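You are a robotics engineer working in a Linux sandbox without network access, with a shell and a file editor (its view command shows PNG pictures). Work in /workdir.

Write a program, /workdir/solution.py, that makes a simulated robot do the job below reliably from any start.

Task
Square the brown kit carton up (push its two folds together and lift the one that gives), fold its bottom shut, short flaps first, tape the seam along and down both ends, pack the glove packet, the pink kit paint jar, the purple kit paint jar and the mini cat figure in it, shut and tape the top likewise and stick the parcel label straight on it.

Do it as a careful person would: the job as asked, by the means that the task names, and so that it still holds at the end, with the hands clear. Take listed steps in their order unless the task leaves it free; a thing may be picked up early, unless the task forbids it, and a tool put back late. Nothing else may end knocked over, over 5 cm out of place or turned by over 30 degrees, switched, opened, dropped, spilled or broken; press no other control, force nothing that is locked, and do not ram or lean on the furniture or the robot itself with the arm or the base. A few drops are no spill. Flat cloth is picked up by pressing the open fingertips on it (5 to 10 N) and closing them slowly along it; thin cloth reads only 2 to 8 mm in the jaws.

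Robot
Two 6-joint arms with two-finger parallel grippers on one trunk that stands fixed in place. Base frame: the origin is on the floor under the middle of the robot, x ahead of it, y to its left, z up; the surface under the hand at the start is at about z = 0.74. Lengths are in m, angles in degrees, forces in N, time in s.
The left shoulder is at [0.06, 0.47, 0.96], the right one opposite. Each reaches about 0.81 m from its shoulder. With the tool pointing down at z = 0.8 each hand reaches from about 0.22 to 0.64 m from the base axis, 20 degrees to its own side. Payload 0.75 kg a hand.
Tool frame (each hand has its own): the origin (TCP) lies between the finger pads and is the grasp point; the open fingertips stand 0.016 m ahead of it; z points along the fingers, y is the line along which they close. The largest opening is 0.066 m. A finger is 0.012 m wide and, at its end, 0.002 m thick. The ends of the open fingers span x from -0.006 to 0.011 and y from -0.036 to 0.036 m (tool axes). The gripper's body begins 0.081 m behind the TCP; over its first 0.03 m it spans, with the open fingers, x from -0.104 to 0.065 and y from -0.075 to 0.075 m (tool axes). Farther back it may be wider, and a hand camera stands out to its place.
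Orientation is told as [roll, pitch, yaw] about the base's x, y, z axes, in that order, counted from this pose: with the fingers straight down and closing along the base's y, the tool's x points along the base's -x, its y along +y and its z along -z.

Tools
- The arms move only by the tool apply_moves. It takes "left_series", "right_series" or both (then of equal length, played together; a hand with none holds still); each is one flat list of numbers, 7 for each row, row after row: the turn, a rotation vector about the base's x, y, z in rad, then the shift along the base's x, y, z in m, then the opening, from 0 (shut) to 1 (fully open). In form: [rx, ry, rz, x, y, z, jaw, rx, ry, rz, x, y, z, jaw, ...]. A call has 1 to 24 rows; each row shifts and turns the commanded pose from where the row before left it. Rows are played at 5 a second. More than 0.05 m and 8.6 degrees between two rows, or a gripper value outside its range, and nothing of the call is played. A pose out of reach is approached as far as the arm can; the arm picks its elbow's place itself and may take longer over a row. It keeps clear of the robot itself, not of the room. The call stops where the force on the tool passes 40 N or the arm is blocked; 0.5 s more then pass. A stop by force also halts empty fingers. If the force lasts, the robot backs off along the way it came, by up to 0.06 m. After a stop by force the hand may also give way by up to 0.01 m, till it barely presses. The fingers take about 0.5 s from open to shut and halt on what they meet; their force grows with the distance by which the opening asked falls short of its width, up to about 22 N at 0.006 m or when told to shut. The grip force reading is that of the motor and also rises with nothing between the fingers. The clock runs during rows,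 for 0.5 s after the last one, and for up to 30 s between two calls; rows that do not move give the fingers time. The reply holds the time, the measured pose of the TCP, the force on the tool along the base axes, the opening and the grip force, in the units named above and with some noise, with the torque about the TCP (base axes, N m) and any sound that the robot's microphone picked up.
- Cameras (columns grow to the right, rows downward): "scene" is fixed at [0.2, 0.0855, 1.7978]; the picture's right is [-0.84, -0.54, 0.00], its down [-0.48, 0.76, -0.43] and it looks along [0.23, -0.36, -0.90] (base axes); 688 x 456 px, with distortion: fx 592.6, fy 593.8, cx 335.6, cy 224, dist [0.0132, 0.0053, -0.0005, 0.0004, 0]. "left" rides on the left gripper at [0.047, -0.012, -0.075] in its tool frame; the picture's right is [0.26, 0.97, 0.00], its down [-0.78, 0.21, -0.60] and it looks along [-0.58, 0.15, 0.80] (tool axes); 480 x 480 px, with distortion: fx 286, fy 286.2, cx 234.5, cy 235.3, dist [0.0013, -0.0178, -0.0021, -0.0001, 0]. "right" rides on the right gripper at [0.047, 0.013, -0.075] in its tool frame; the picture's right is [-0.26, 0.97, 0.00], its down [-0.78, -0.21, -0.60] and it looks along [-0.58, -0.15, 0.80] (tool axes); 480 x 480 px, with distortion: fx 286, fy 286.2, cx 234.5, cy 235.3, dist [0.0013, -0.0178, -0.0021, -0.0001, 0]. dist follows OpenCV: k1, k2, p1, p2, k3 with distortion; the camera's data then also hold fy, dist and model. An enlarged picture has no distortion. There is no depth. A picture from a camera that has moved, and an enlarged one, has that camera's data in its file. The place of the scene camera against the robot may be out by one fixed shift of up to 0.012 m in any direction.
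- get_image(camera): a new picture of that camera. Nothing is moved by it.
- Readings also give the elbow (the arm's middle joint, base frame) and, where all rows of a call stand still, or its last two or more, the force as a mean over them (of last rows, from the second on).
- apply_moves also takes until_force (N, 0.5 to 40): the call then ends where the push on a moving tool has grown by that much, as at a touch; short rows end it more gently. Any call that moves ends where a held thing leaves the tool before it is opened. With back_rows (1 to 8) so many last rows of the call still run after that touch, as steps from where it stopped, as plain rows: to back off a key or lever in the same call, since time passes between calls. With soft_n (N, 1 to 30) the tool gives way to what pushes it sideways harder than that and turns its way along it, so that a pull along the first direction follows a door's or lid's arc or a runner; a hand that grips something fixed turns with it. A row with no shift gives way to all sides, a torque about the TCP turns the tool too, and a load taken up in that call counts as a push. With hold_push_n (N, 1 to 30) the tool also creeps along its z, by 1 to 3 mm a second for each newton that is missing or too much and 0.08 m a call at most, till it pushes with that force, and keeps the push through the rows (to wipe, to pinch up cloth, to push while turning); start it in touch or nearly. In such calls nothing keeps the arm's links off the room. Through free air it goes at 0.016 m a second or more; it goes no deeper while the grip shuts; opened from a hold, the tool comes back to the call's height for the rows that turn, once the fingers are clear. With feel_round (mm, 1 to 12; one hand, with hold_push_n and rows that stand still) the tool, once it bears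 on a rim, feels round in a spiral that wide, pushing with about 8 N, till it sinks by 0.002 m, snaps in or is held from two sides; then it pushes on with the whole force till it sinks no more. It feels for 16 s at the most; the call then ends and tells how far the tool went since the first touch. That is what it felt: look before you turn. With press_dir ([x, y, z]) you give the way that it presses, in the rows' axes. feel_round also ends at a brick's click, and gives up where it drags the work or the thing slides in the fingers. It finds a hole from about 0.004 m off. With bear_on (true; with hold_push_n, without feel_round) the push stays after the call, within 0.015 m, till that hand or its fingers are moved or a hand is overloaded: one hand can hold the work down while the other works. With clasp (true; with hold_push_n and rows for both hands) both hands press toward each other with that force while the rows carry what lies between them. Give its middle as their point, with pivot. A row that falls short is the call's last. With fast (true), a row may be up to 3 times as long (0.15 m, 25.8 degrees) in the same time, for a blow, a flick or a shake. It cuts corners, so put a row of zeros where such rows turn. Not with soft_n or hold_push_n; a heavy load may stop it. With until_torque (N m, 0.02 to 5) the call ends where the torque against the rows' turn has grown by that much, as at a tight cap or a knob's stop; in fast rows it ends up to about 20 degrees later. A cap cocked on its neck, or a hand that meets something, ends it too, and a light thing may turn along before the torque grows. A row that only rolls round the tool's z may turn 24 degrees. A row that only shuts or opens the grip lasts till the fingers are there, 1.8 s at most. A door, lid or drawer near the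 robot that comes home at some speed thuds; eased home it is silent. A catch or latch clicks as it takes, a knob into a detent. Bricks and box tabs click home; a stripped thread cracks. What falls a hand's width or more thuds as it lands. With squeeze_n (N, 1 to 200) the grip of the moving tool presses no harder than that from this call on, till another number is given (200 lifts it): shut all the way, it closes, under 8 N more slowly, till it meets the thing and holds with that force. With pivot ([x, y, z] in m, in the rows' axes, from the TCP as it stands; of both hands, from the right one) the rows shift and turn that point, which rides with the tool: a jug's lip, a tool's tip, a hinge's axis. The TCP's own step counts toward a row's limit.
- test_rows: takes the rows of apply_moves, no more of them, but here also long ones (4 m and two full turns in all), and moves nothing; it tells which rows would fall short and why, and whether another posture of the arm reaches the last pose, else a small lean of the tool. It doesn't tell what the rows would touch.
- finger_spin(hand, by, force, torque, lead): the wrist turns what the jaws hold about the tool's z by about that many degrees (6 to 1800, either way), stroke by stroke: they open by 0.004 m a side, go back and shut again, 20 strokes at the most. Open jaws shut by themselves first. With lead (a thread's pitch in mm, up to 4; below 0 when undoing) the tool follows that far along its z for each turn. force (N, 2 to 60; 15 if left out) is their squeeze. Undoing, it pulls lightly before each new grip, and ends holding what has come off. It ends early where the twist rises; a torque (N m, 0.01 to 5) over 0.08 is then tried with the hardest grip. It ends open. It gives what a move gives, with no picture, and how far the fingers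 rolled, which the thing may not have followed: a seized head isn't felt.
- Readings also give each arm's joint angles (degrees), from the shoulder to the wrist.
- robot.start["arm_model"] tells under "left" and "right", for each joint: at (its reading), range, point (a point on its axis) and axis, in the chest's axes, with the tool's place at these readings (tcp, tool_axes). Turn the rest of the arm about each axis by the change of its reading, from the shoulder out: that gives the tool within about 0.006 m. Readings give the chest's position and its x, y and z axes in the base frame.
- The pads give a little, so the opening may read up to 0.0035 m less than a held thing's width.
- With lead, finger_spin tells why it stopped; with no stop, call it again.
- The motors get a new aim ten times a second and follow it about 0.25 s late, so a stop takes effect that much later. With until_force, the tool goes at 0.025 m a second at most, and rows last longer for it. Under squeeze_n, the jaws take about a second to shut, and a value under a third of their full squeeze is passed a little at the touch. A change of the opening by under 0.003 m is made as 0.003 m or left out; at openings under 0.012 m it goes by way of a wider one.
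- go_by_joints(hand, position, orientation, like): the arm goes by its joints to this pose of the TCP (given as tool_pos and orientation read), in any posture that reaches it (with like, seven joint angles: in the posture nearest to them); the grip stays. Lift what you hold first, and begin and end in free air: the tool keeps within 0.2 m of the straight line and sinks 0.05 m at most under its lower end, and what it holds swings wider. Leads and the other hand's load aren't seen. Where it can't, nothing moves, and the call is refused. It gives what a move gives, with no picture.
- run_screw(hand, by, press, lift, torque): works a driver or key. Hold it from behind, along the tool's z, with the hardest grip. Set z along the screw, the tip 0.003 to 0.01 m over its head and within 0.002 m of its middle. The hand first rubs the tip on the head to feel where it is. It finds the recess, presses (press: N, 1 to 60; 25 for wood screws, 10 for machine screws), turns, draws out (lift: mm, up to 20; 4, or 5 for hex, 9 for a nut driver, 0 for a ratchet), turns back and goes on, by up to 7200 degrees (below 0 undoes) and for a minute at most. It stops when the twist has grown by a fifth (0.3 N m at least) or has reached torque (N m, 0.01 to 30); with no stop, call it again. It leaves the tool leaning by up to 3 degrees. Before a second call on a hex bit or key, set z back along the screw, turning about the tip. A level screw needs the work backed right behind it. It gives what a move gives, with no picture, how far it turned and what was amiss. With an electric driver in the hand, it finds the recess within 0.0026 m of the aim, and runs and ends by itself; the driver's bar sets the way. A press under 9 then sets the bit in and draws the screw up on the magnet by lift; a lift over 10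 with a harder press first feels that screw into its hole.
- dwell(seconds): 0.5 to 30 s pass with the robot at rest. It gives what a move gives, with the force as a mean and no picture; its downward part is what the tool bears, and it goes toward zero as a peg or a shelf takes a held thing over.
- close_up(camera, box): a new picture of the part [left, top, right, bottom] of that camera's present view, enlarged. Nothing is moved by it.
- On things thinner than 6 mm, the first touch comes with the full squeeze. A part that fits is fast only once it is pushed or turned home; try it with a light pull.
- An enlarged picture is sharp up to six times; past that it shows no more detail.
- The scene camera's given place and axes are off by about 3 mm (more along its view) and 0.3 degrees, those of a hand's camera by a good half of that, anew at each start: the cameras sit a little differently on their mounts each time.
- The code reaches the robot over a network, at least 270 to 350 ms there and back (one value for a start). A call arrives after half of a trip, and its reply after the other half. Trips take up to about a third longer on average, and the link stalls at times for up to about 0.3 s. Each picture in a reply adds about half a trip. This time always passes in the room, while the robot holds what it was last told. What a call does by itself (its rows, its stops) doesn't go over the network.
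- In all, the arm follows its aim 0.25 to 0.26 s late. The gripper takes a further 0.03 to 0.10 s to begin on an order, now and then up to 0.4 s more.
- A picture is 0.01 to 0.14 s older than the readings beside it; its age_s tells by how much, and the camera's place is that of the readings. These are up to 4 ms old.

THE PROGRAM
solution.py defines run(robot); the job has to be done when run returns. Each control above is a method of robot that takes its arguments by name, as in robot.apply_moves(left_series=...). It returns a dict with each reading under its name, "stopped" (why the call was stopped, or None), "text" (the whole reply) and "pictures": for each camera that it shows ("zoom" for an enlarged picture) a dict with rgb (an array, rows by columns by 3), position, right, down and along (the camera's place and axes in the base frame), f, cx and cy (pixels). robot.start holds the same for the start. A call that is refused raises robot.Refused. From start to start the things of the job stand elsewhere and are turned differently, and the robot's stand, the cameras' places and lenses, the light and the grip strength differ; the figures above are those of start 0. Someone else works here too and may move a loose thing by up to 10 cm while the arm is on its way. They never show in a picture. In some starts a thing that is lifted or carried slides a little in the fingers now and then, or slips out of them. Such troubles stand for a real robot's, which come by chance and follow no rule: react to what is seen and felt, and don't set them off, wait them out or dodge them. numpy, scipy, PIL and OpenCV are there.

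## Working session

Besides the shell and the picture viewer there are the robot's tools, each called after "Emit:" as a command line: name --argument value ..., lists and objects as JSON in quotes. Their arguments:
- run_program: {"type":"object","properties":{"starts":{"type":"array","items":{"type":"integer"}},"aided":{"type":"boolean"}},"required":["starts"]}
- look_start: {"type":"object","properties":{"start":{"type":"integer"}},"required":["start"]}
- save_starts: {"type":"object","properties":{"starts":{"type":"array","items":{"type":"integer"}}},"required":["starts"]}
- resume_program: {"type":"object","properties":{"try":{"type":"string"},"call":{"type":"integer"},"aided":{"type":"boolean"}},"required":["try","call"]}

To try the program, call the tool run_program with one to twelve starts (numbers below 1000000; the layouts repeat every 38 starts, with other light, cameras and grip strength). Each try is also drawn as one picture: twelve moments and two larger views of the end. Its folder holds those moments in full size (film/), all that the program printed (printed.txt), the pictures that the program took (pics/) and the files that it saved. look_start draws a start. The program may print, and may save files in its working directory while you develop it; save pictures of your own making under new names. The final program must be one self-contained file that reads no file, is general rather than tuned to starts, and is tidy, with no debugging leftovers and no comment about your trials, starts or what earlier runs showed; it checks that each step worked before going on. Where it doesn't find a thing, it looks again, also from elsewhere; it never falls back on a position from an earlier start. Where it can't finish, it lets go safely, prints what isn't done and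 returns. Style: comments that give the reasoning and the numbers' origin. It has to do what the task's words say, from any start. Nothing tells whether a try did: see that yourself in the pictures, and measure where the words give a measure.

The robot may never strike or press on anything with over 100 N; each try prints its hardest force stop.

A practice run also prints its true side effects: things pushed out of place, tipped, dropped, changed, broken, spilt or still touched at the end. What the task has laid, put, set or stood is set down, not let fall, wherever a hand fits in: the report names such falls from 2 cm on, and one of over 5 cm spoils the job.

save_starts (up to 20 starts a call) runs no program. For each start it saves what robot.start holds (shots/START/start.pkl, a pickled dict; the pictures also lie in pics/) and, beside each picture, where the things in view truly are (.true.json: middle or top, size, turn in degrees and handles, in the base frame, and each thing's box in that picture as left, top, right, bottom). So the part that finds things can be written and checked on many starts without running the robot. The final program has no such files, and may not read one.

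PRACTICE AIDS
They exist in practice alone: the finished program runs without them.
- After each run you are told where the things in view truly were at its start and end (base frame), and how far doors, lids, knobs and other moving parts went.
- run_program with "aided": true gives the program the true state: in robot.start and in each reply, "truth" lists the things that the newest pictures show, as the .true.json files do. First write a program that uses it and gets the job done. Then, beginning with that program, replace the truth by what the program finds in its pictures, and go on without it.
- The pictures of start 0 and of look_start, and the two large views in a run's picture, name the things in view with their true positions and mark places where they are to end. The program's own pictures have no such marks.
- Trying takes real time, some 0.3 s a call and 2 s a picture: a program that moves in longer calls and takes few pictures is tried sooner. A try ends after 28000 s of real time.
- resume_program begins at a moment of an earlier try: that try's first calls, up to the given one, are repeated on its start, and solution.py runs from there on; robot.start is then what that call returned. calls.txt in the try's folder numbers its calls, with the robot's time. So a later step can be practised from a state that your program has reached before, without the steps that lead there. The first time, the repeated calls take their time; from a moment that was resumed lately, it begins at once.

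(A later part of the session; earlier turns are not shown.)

View /workdir/v/ends.png

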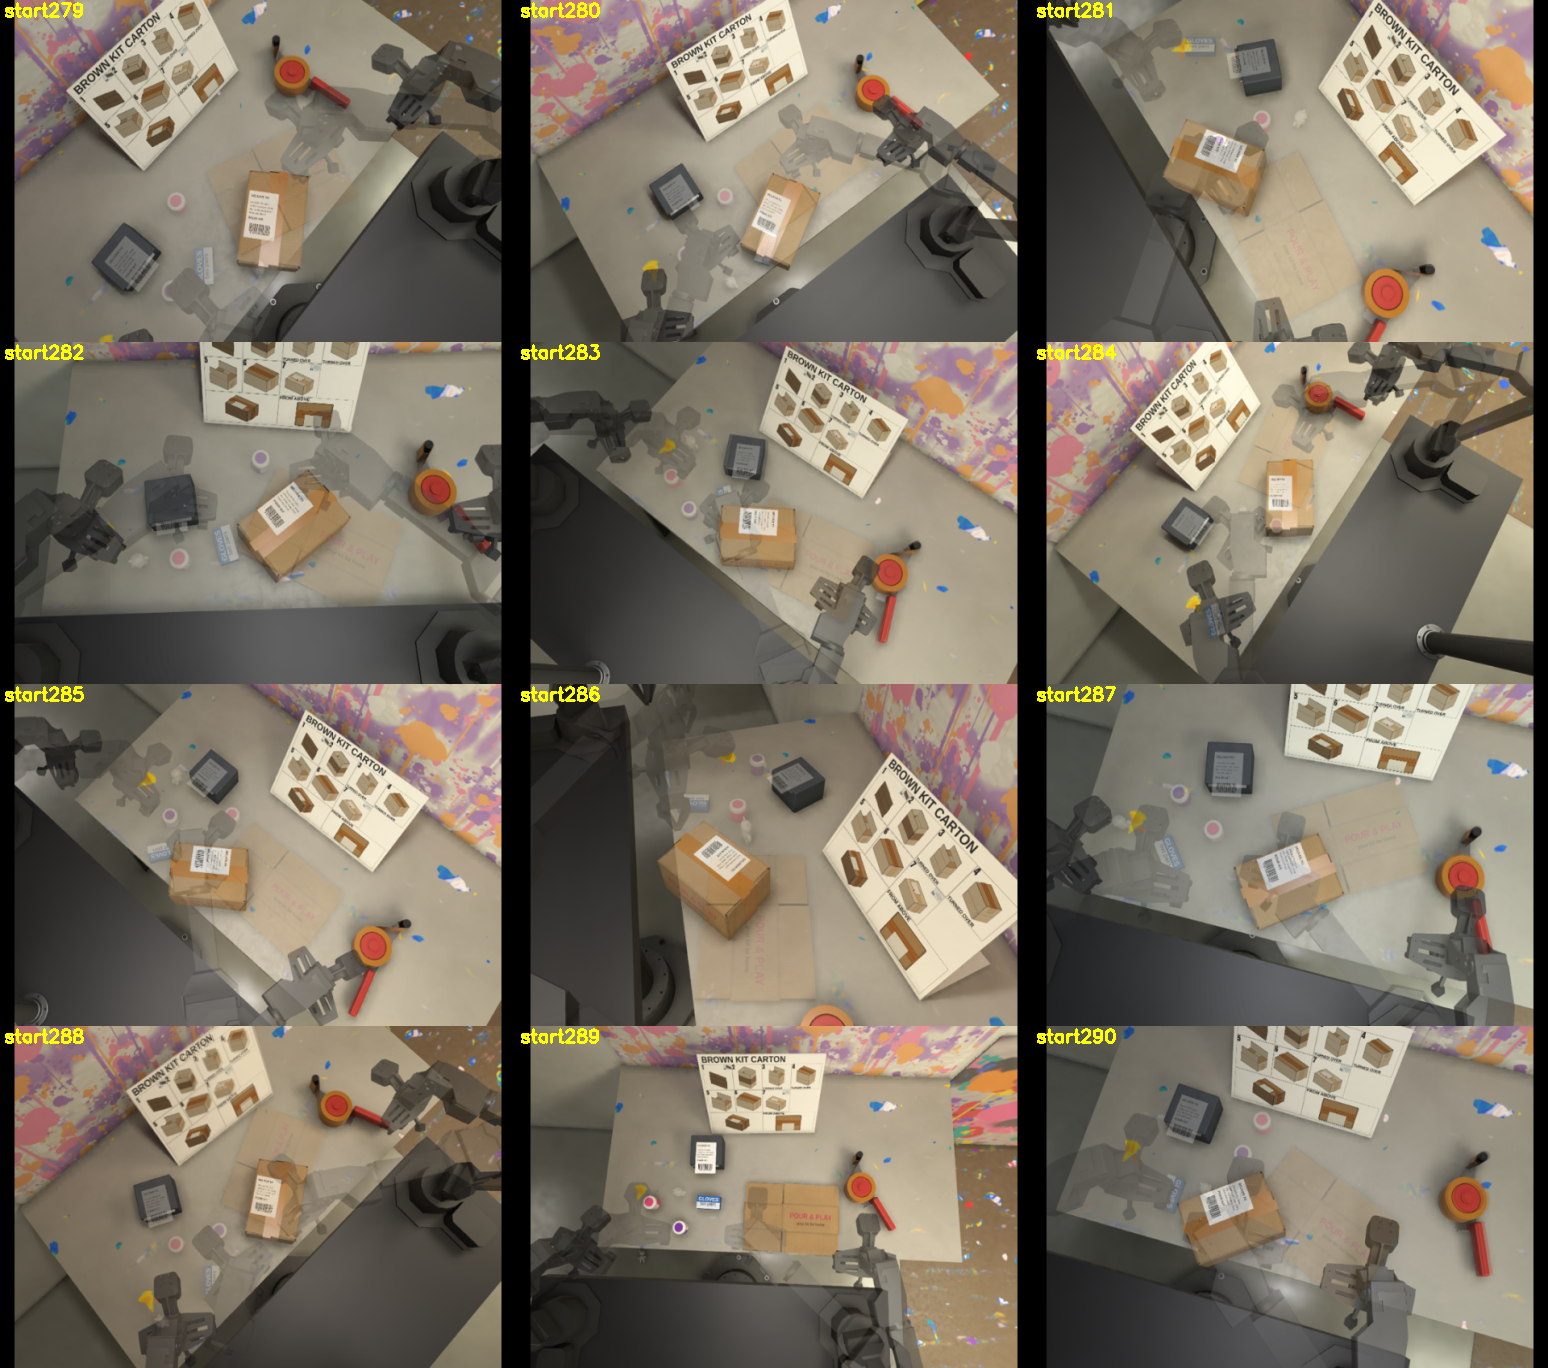

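View /workdir/v/zooms.png

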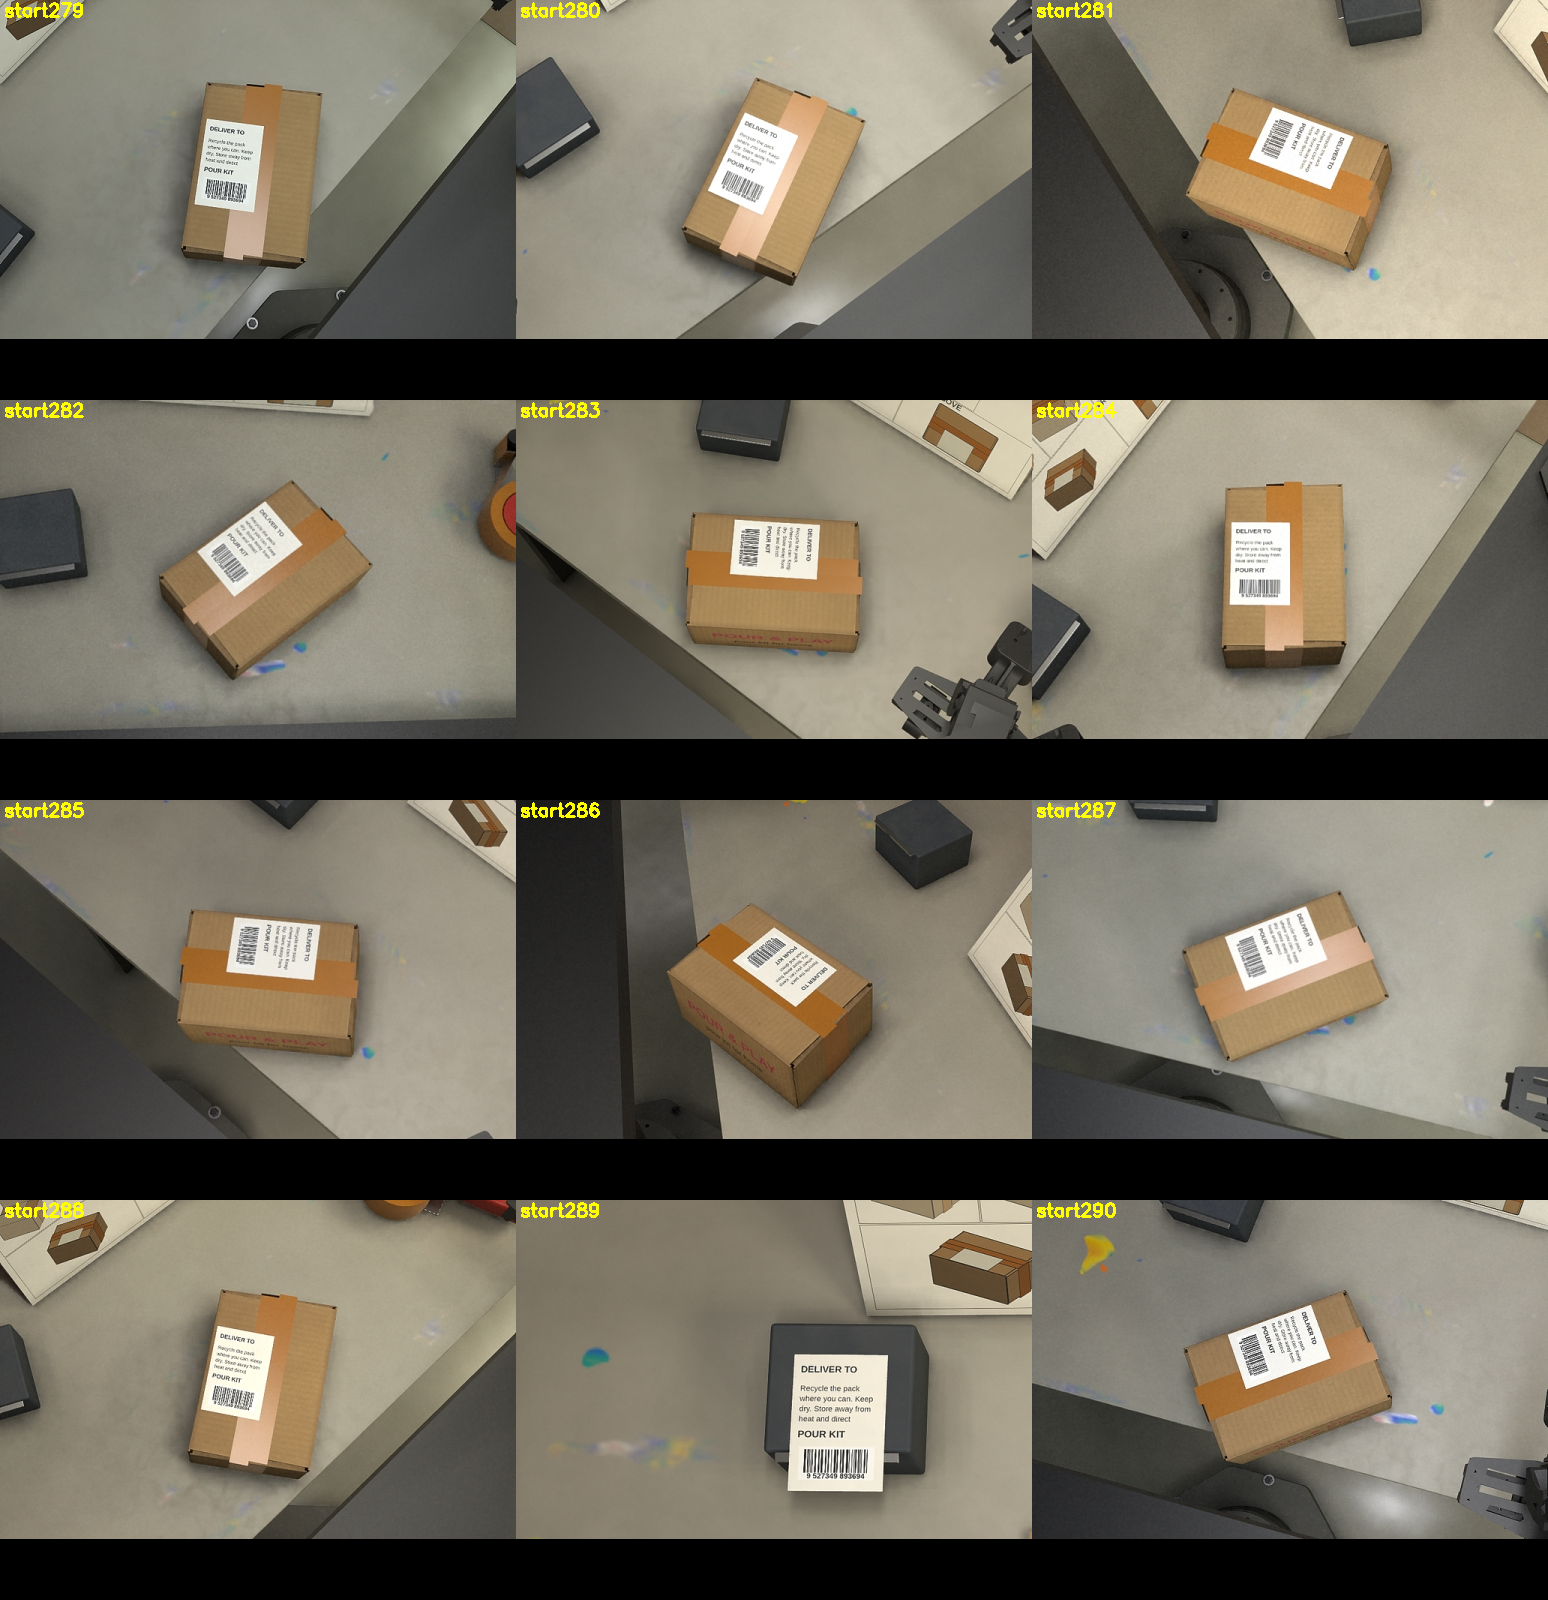

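```bash
cd /workdir; cat dev/tails.py; python3 dev/tails.py 137 279 280 281 282 283 284; cp v/a.png v/b.png; python3 dev/tails.py 137 285 286 287 288 290; cat runs/137_start289/printed.txt | tail -20; sed -n 50,90p runs/137_start289/calls.txt | cut -c1-260
```

```text
import sys,glob,cv2,numpy as np
run=sys.argv[1]; starts=sys.argv[2:]
rows=[]
for s in starts:
    d=f'/workdir/runs/{run}_start{s}'
    zs=sorted(glob.glob(d+'/pics/*_zoom.png'),key=lambda f:int(f.split('/')[-1].split('_')[0]))
    n=lambda f:int(f.split('/')[-1].split('_')[0])
    # gaps of >55 calls between zooms = a strip
    pick=[]
    for a,b in zip(zs,zs[1:]):
        if n(b)-n(a)>=58 and n(b)>380: pick.append(b)
    pick=pick[:8]
    ims=[]
    for f in pick[-6:]:
        i=cv2.imread(f);h,w=i.shape[:2];i=i[h//2-190:h//2+190,w//2-190:w//2+190];i=cv2.resize(i,(300,300),interpolation=cv2.INTER_AREA)
        cv2.putText(i,f'{s}:{n(f)}',(4,16),0,.55,(0,255,255),2);ims.append(i)
    while len(ims)<6: ims.append(np.zeros((300,300,3),np.uint8))
    rows.append(np.hstack(ims))
cv2.imwrite('/workdir/v/a.png',np.vstack(rows))
Stopped: the cat figure is not to be seen. Not done: squaring the carton up, folding its bottom shut, taping the bottom, packing the four things, shutting and taping the top, sticking the label on straight, putting back what was moved aside.
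50 114.5 s get_image
51 118.1 s apply_moves
52 118.5 s get_image
53 122.4 s apply_moves
54 122.8 s get_image
55 125.9 s apply_moves
56 134.4 s apply_moves
57 135.7 s apply_moves
58 136.1 s get_image
59 137.5 s apply_moves
60 138.6 s apply_moves
61 139.7 s apply_moves
62 141.2 s apply_moves
63 142.3 s apply_moves
64 143.4 s apply_moves
65 147.0 s apply_moves
66 148.5 s apply_moves
67 152.2 s apply_moves
68 153.5 s apply_moves
69 154.5 s apply_moves
70 156.0 s apply_moves
71 157.1 s apply_moves
72 158.2 s apply_moves
73 159.5 s apply_moves
74 161.2 s apply_moves
75 162.2 s apply_moves
76 163.5 s apply_moves
77 165.2 s apply_moves
78 167.1 s apply_moves
79 168.2 s go_by_joints
80 169.3 s go_by_joints
81 169.7 s close_up
82 172.4 s apply_moves
83 172.8 s get_image
84 176.4 s apply_moves
85 176.8 s get_image
86 180.9 s apply_moves
87 181.2 s get_image
88 185.5 s apply_moves
89 185.9 s get_image
90 188.8 s apply_moves
```

View /workdir/v/b.png

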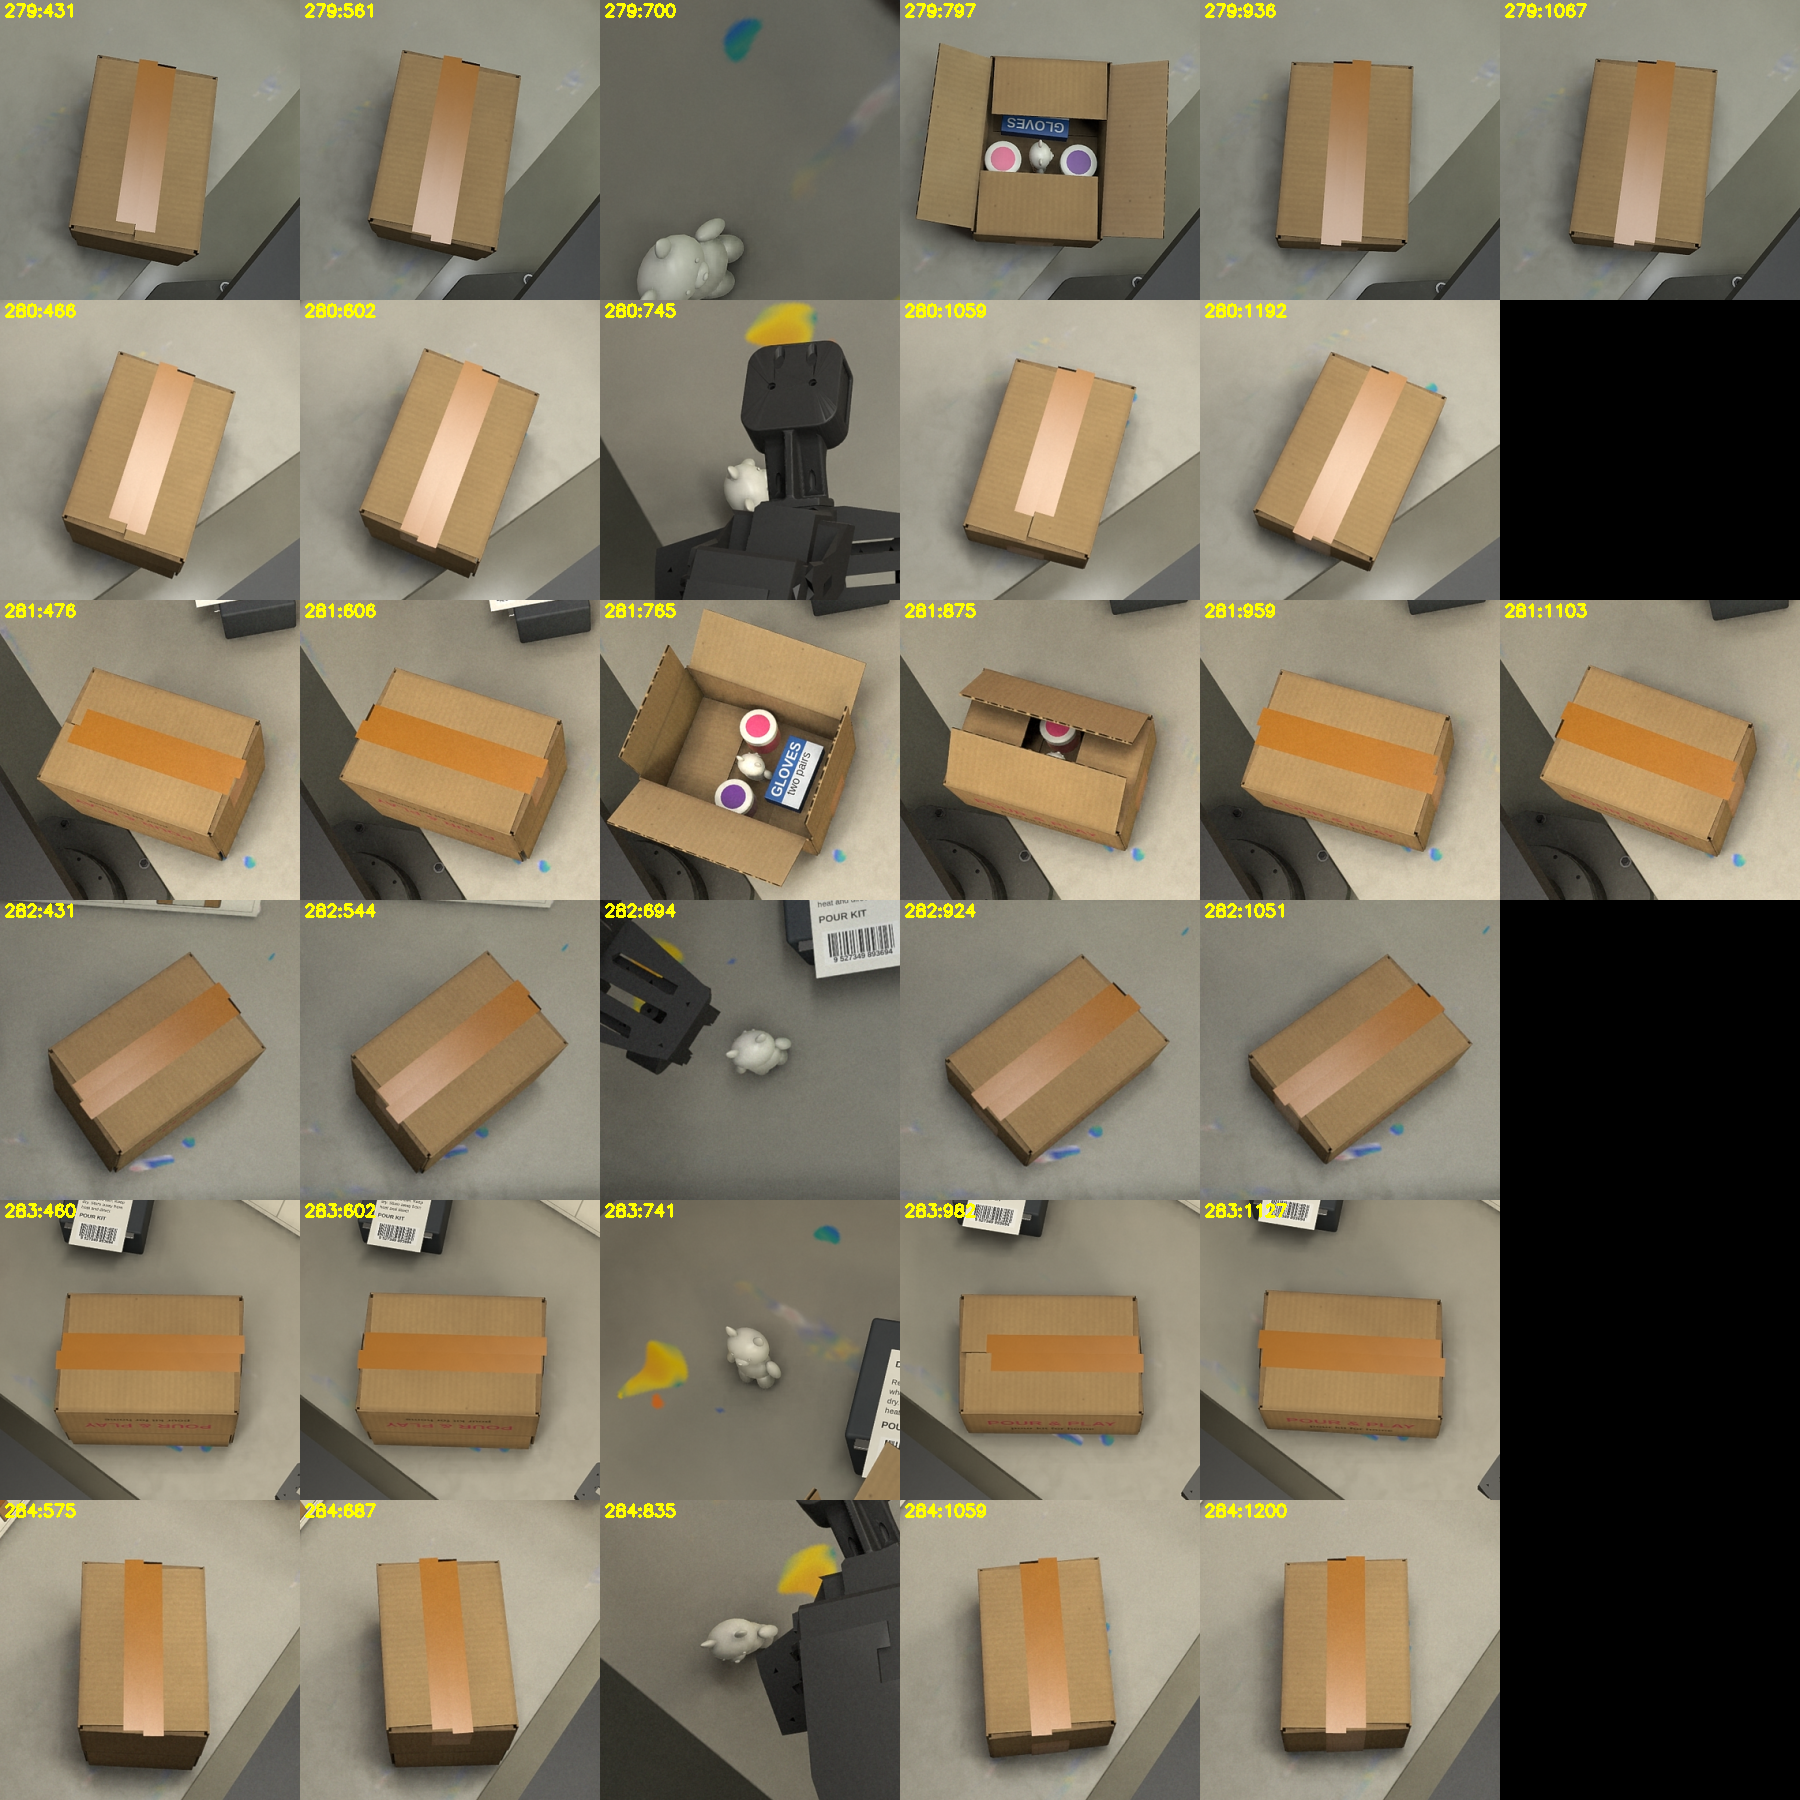

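View /workdir/v/a.png

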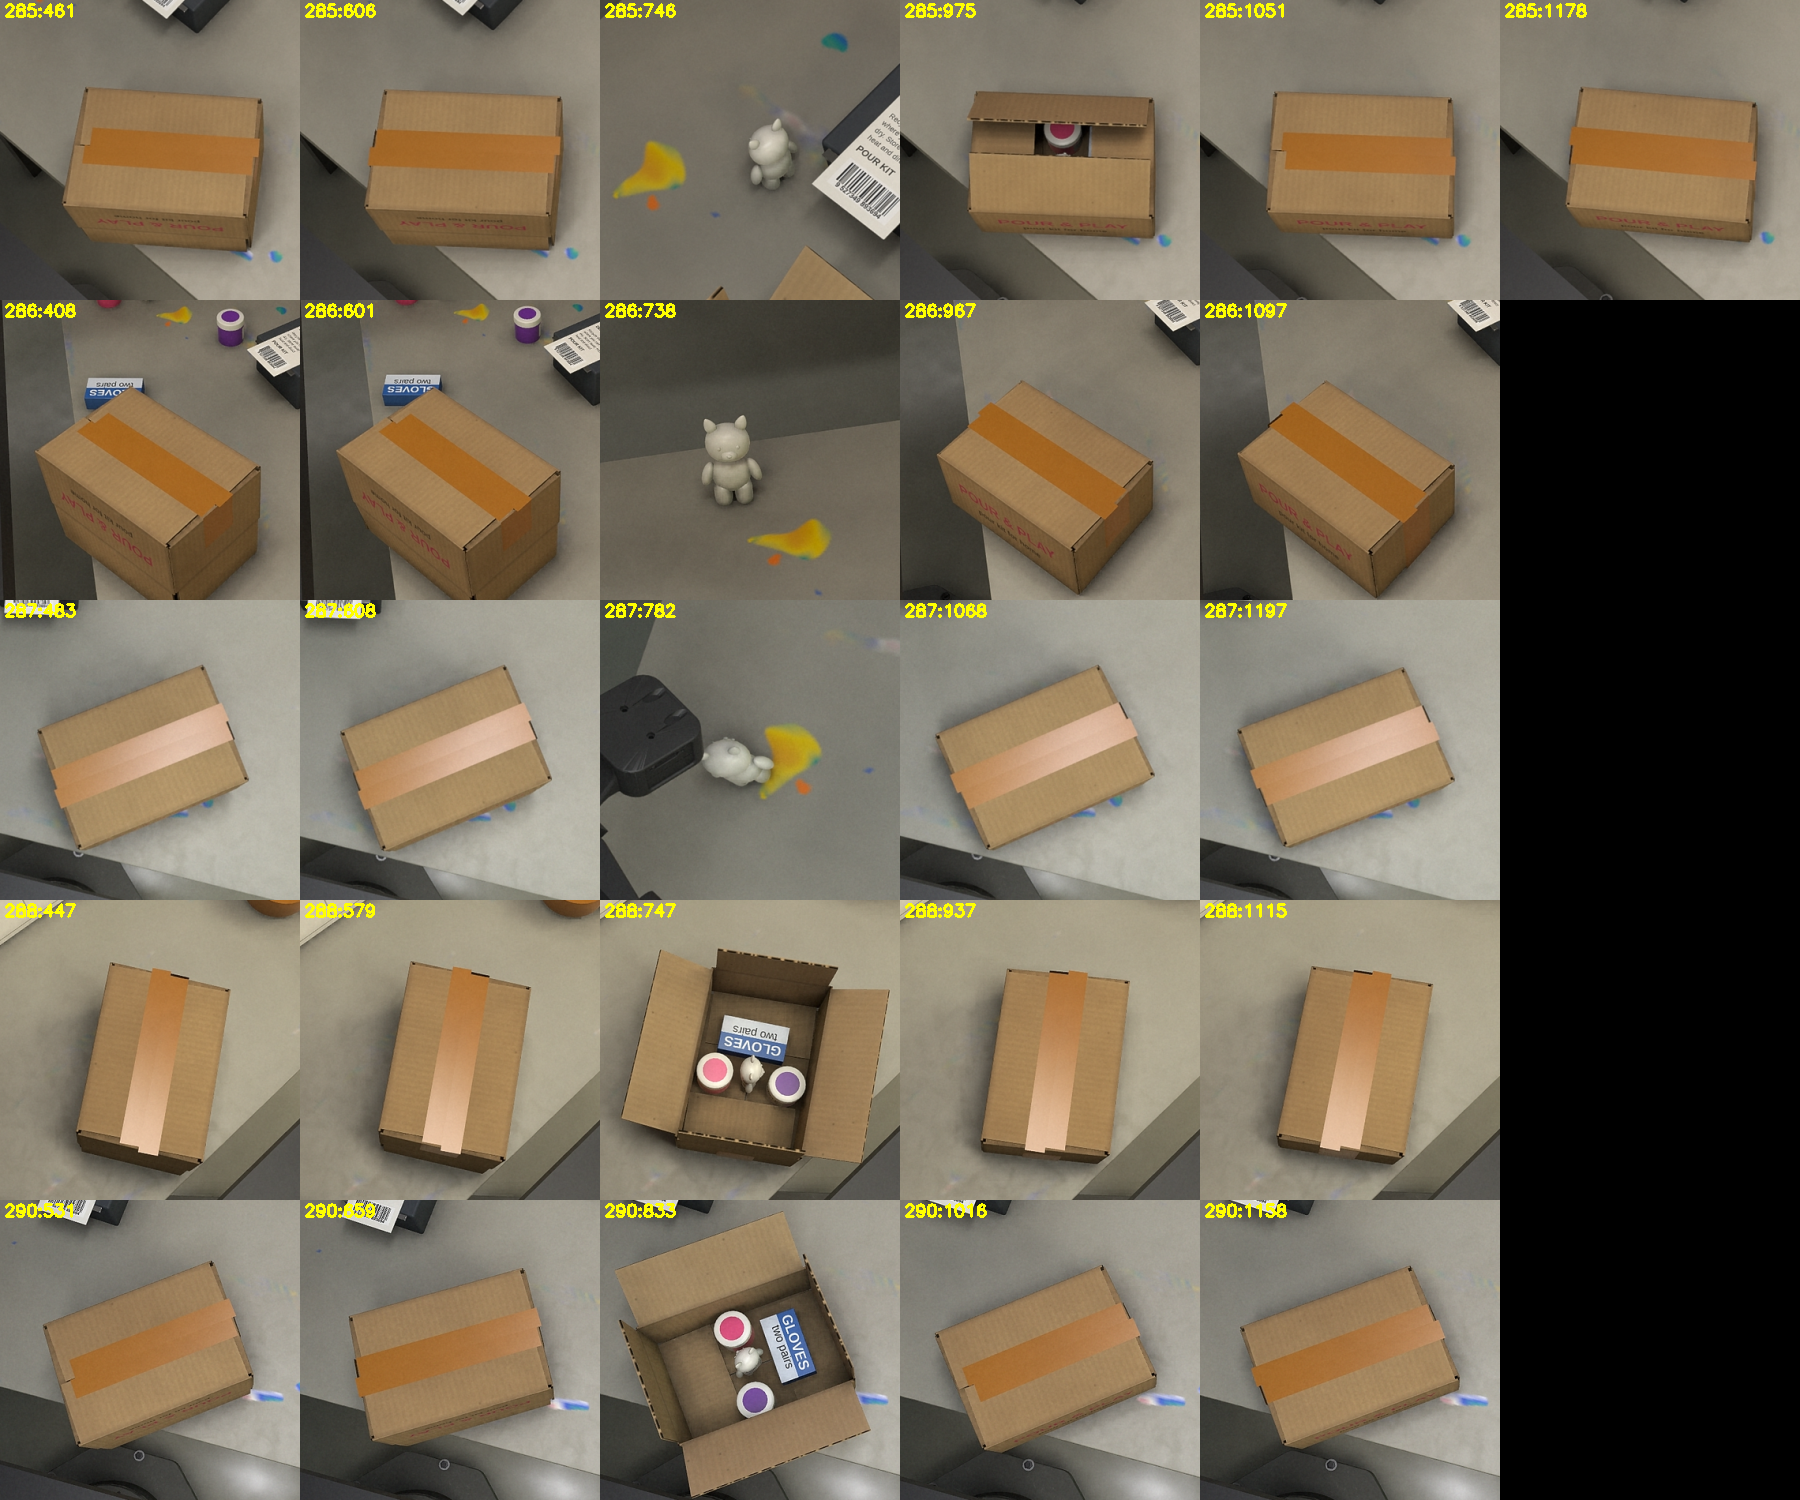

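```bash
cd /workdir; ls runs/137_start289 runs/137_start289/pics | head -150; cat src/h_pack.py
```

```text
runs/137_start289:
calls.txt
film
film.png
pics
printed.txt
solution.py

runs/137_start289/pics:
000_left.json
000_left.png
000_right.json
000_right.png
000_scene.json
000_scene.png
003_scene.json
003_scene.png
004_zoom.json
004_zoom.png
005_zoom.json
005_zoom.png
007_left.json
007_left.png
010_left.json
010_left.png
013_left.json
013_left.png
016_left.json
016_left.png
018_left.json
018_left.png
021_left.json
021_left.png
023_left.json
023_left.png
027_left.json
027_left.png
030_left.json
030_left.png
033_right.json
033_right.png
036_right.json
036_right.png
039_right.json
039_right.png
043_right.json
043_right.png
047_right.json
047_right.png
050_right.json
050_right.png
055_left.json
055_left.png
059_zoom.json
059_zoom.png
061_left.json
061_left.png
064_left.json
064_left.png
066_left.json
066_left.png
069_left.json
069_left.png
074_left.json
074_left.png
100_zoom.json
100_zoom.png
103_left.json
103_left.png
105_left.json
105_left.png
108_left.json
108_left.png
110_left.json
110_left.png
112_scene.json
112_scene.png
113_zoom.json
113_zoom.png
114_zoom.json
114_zoom.png
116_left.json
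116_left.png
118_left.json
118_left.png
121_left.json
121_left.png
123_left.json
123_left.png
125_left.json
125_left.png
128_left.json
128_left.png
130_left.json
130_left.png
134_left.json
134_left.png
136_left.json
136_left.png
139_right.json
139_right.png
142_right.json
142_right.png
144_right.json
144_right.png
148_right.json
148_right.png
151_right.json
151_right.png
154_right.json
154_right.png
156_zoom.json
156_zoom.png
158_left.json
158_left.png
161_left.json
161_left.png
163_left.json
163_left.png
165_left.json
165_left.png
167_zoom.json
167_zoom.png
170_left.json
170_left.png
172_left.json
172_left.png
174_zoom.json
174_zoom.png
177_left.json
177_left.png
179_left.json
179_left.png
# ---------------------------------------------------------------- packing
# The short flaps sweep through both ends of the carton when they are pressed in. Only the flat
# packet may lie there; the jars and the cat stand in a row across the middle. The packet goes
# in tilted by 15 degrees, which keeps the hand's rail off the short flap above it.

FLOOR = -HEIGHT - 0.0005  # in the middle; the short flaps raise it by a board at the ends
# The places are those for a packet at the near end; the row keeps 9 mm away from it.
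PLACES = {
    PACKET: [pose((0.046, y, FLOOR + BOARD + 0.0195), rot(Y, -15) @ rot(Z, 90)) for y in (0.012, -0.012)],
    PINK: [pose((-0.009, 0.047, FLOOR + 0.025), rot(Z, yaw)) for yaw in (90, 70, 110)],
    PURPLE: [pose((-0.009, -0.047, FLOOR + 0.025), rot(Z, yaw)) for yaw in (90, 70, 110)],
    CAT: [pose((-0.004, 0, FLOOR + 0.0385))]}
# How far over its middle each is held, and the squeeze in N; the packet is of thin card.
HOLDS = {PACKET: (0.013, 7), PINK: (0.019, 14), PURPLE: (0.019, 14), CAT: (0.0245, 10)}
PARKED = 0.17  # the work on the carton stays to the right of this y


class Packer(Folder):
    def __init__(self, robot):
        super().__init__(robot)
        self.misses = dict.fromkeys(HOLDS, 0)  # how many picks of each thing have failed in a row

    def plan_carry(self, side, name, goals, exact, anyhow=False):
        """The tool's poses at both ends and the goal, for the best way to bring a thing to one of
        these goals; None if there is none. The packet has to be gripped across its width. So has
        the cat if that can be done, as its head tends to squirt out of other grips."""
        frame, size, boxes = self.places[name], SIZES[name], self.around([name])
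        yaws = (0, 180) if name == PACKET or name == CAT and not anyhow else range(0, 360, 10)
        leans = (0, 8, -8, 16, -16, 24, -24) + (34, -34, 44, -44, 54, -54, 62, -62) * anyhow
        turns = (0, 180) if exact else range(0, 360, 30)
        if any(map(toppled, goals)):
            yaws, turns, leans = (90, 270), (90, 270), (90, -90, 105, -105, 75, -75, 120, -120)
        elif toppled(frame):  # the hand takes it aslant and leans the other way to stand it up
            yaws, leans = (90, 270), (45, -45, 35, -35, 55, -55, 65, -65) * anyhow
        picks = [frame @ pose(R=rot(Z, yaw)) for yaw in yaws]
        puts = [goal @ pose(R=rot(Z, turn)) for goal in goals for turn in turns]
        # Only between the jars do the fingertips have to stay that high on the cat.
        height = HOLDS[name][0] - 0.004 * (name == CAT and not exact)
        plans, least = [], 0.003 if exact or anyhow else 0.008
        rank = self.misses[name] // 2  # a way that has failed twice gives place to the next best
        for lean in leans:
            way = rot(Y, lean) @ -Z
            spot = (height - 0.003) * Z - 0.009 * way if toppled(frame) else (height + (1e-4 * abs(lean) if abs(lean) < 50 else -0.004)) * Z
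            hold = tool(spot, way, Y)
            rate = lambda frames, rise, width: self.rate(side, [[shifted(K @ hold, rise * Z), K @ hold] for K in frames], boxes, width)
            room, pick = rate(picks, 0.07, OPENING if len(yaws) > 2 else min(size[1] + 0.018, OPENING))
            if room > least:
                room_there, put = rate(puts, 0.1, size[1] + 0.008)
                if room_there > least:
                    goal = puts[put] @ inv(picks[pick]) @ frame
                    plans.append((min(room, room_there, 0.0095) - 1e-4 * abs(lean), picks[pick] @ hold, puts[put] @ hold, goal))
                    if min(room, room_there) >= 0.0095 and len(plans) > rank:
                        break
        return sorted(plans, key=lambda plan: -plan[0])[rank % len(plans)][1:] if plans else None

    def descend(self, side, T, speed=0.08):
        """Goes straight to T from a settled pose, and tells whether nothing was in the way."""
        free = self.move({side: T}, speed=speed) and norm(self.arms[side].lag) < 0.009
        if free:
            self.settle(side, tries=2)
        return free

    def pick(self, side, name, T):
        """Takes a thing with the tool at T, as corrected by a last look, and tells whether it has it."""
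        arm, size = self.arms[side], SIZES[name]
        # The pads give by up to 3.5 mm. A round thing that reads narrower may be gripped off its
        # middle and squirt out; if it reads so again after a new look, that is its width there.
        narrowest = size[1] - (0.008 if self.misses[name] else 0.0045)
        self.misses[name] += 1
        self.travel(side, shifted(T, 0.07 * Z), self.around(), OPENING if size[1] > 0.04 else 0.056)
        self.settle(side)
        correction = self.check_place(side, name)
        if correction is None or not self.can_follow(side, [shifted(correction @ T, rise * Z) for rise in (0.07, 0.035, 0)]):
            return False
        T = correction @ T
        self.move({side: shifted(T, 0.045 * Z)})
        self.settle(side)
        if self.descend(side, T):
            self.grip(side, 0, rest=3, squeeze_n=HOLDS[name][1])
            if narrowest < arm.width < size[1] + 0.011 and self.shift(side, 0.07 * Z) and arm.width > 0.02:
                arm.load, self.misses[name] = at(inv(T) @ self.places.pop(name), box_points(size)), 0
                return True
        self.release(side, OPENING)
        self.find_again(name)
        return False

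    def rise_clear(self, side):
        """Lifts the load over its neighbours, as the arm sags when it sets out sideways."""
        arm = self.arms[side]
        heights = [(self.room(side, self.around()).clearance(q), rise) for rise in (0, 0.02, 0.04)
                   for q in [arm.joints_for(shifted(arm.goal, rise * Z), 0.002)] if q is not None]
        rise = max(heights, key=lambda height: min(height[0], 0.025) - 0.1 * height[1], default=(0, 0))[1]
        return not rise or self.shift(side, rise * Z)

    def release(self, side, width):
        """The fingers open wide only when they are over the neighbours, before the hand goes up."""
        arm = self.arms[side]
        arm.load = np.zeros((0, 3))
        self.grip(side, min(arm.width + 0.011, width), rest=2)
        self.shift(side, 0.01 * Z)
        self.grip(side, width)
        self.shift(side, 0.11 * Z if arm.goal[2, 3] < 0.83 else 0.03 * Z)

    def carry(self, side, name, plan, aside=0 * X):
        """Tries to bring a thing to its goal, and tells whether it was set down there. Where
        something is in the way, it tries again that much aside."""
        arm, start, (pick, put, goal) = self.arms[side], self.places[name], plan
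        if not self.pick(side, name, pick):
            return False
        above = shifted(put, (0.115 if self.boxed(goal) else 0.06) * Z)
        try:
            held = self.rise_clear(side) and self.travel(side, above, self.around())
        except Trouble:  # it goes back to where it came from
            held, above, put, goal = True, arm.goal, pick, start
        if held:
            for k in range(3):
                self.settle(side)
                held = self.descend(side, shifted(put, k * aside + 0.01 * Z))
                if held or arm.width < 0.02 or k == 2:
                    break
                self.move({side: shifted(above, (k + 1) * aside)}, speed=0.08)
            held = held and self.move({side: shifted(put, k * aside - 0.001 * Z)}, speed=0.03)
        held = held and arm.width > 0.02
        self.places[name] = goal if held and toppled(goal) else standing(
            *(goal if held else arm.tcp)[:2, 3], TABLE + SIZES[name][2] / 2, heading(goal[:3, 0]) * (name in (PACKET, CAT)))
        self.release(side, min(max(arm.width, 0.03) + 0.02, OPENING))
        if not held:
            self.find_again(name)
        return held

    def boxed(self, frame):
        return isinstance(self.box, Box) and (np.abs(at(inv(self.box.frame), frame[:3, 3]))[:2] < (LENGTH / 2, WIDTH / 2)).all()

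    def plan_parking(self, side, name, reserved=()):
        """A way to a spot that lies on the table and leaves a finger's room round the thing: on the
        left, or for the right hand in the middle, from where the left one takes it on."""
        xs = np.arange(0.28, 0.61, 0.012)
        xs, ys = (xs, np.arange(0.45, PARKED + 0.005, -0.012)) if side == 'left' else (xs[:9:2], np.arange(0.04, -0.09, -0.02))
        frame, others, reach = self.places[name], self.around([name]) + list(reserved), max(SIZES[name][:2]) / 2
        margin = lambda x, y: min(x - self.front, self.left_edge - y)
        spots = [pose((x, y, TABLE + SIZES[name][2] / 2)) for y in ys for x in xs
                 if margin(x, y) > reach + 0.014 and gap(vec(x, y, TABLE + 0.005)[None], others) > reach + 0.028]
        if name == CAT:  # should it topple, it must not fall off the table
            spots.sort(key=lambda spot: -min(margin(*spot[:2, 3]), 0.075))
        if not toppled(frame):
            return self.plan_carry(side, name, spots[:5], False) or self.plan_carry(side, name, spots[:5], False, True)
        # A toppled cat may be stood up where it lies. Where the hand can't get at its head for that, it is
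        # first laid elsewhere, across the left arm's reach.
        here = [pose((*frame[:2, 3], TABLE + SIZES[name][2] / 2))] * bool(not self.boxed(frame) and margin(*frame[:2, 3]) > 0.075)
        lying = [standing(*spot[:2], TABLE + SIZES[name][1] / 2, heading(spot - SHOULDER['left']) + turn) @ pose(R=CAT_RESTS[1])
                 for spot in (spot[:3, 3] for spot in spots) if gap(spot[None], others) > 0.07 for turn in (20, 160)]
        return self.plan_carry(side, name, spots[:4] + here, False, True) or self.plan_carry(side, name, lying[:10], False, True)

    def clear_table(self, reserved):
        """Parks the things to pack on the left, out of the carton's way and clear of these boxes."""
        def in_way(name):
            return self.places[name][1, 3] < PARKED or gap(at(self.places[name], box_points(SIZES[name])), reserved) < 0.015

        for _ in range(16):
            names = sorted(filter(in_way, HOLDS), key=lambda name: -self.places[name][1, 3])
            plans = ((side, name, self.plan_parking(side, name, reserved)) for side in HANDS for name in (names if side == 'left' else names[::-1]))
            side, name, plan = next((choice for choice in plans if choice[2]), (None,) * 3)
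            if not names:
                return
            if plan is None:
                break
            self.carry(side, name, plan)
            if side == 'right' or self.places[name][1, 3] < PARKED:
                self.go_home(side)
        raise Trouble('the table cannot be cleared for the carton')

    def pack(self):
        ends = [self.box.frame @ pose(R=rot(Z, turn)) for turn in (180, 0)]
        for name, places in PLACES.items():
            for _ in range(7):
                # What can't be gripped as it has to go in is first put where it can. What has
                # slipped into the carton is taken up again, as it may lie in the flaps' way.
                plan = (self.plan_carry('left', name, [end @ place for end in ends for place in places], True)
                        or self.plan_parking('left', name))
                if plan is None or self.carry('left', name, plan, -0.004 * ends[0][:3, 0]) and self.boxed(self.places[name]):
                    break
            if not self.boxed(self.places[name]):
                raise Trouble(f'the {name} cannot be put in')
            ends = [max(ends, key=lambda end: at(inv(end), self.places[name][:3, 3])[0])]
            del self.places[name]
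```

```bash
cd /workdir; ls runs/137_start286/pics | grep png | awk -F_ '$1>380 && $1<760' | sort -n | tr '\n' ' '; echo; cat runs/137_start286/printed.txt; cat dev/pm.py; python3 dev/pm.py 137_start289 400 4 055 059 061 064 066 069 074 100 103 105 108 110 112; cp v/a.png v/b.png
```

```text
408_zoom.png 425_zoom.png 426_zoom.png 427_zoom.png 441_zoom.png 446_right.png 461_zoom.png 513_zoom.png 519_right.png 530_zoom.png 601_zoom.png 617_zoom.png 634_zoom.png 656_zoom.png 671_zoom.png 673_left.png 693_left.png 714_left.png 717_left.png 736_left.png 738_zoom.png 741_left.png 743_left.png 745_left.png 747_left.png 751_left.png 
Trying again, as the tape does not stick to the end of the carton.
The carton is packed, taped and labelled.
import sys,glob,cv2,numpy as np
run,w,cols=sys.argv[1],int(sys.argv[2]),int(sys.argv[3]); ims=[]
for n in sys.argv[4:]:
    for f in sorted(glob.glob(f'/workdir/runs/{run}/pics/{n}*.png') or glob.glob(f'/workdir/runs/{run}/{n}*')):
        i=cv2.imread(f); i=cv2.resize(i,(w,int(i.shape[0]*w/i.shape[1])),interpolation=cv2.INTER_AREA); cv2.putText(i,f.split('/')[-1][:-4],(4,16),0,0.55,(0,255,255),2); ims.append(i)
rows=[]
for k in range(0,len(ims),cols):
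    r=ims[k:k+cols]; R=np.zeros((max(i.shape[0] for i in r),cols*w,3),np.uint8)
    for j,i in enumerate(r): R[:i.shape[0],j*w:(j+1)*w]=i
    rows.append(R)
cv2.imwrite('/workdir/v/a.png',np.vstack(rows))
```

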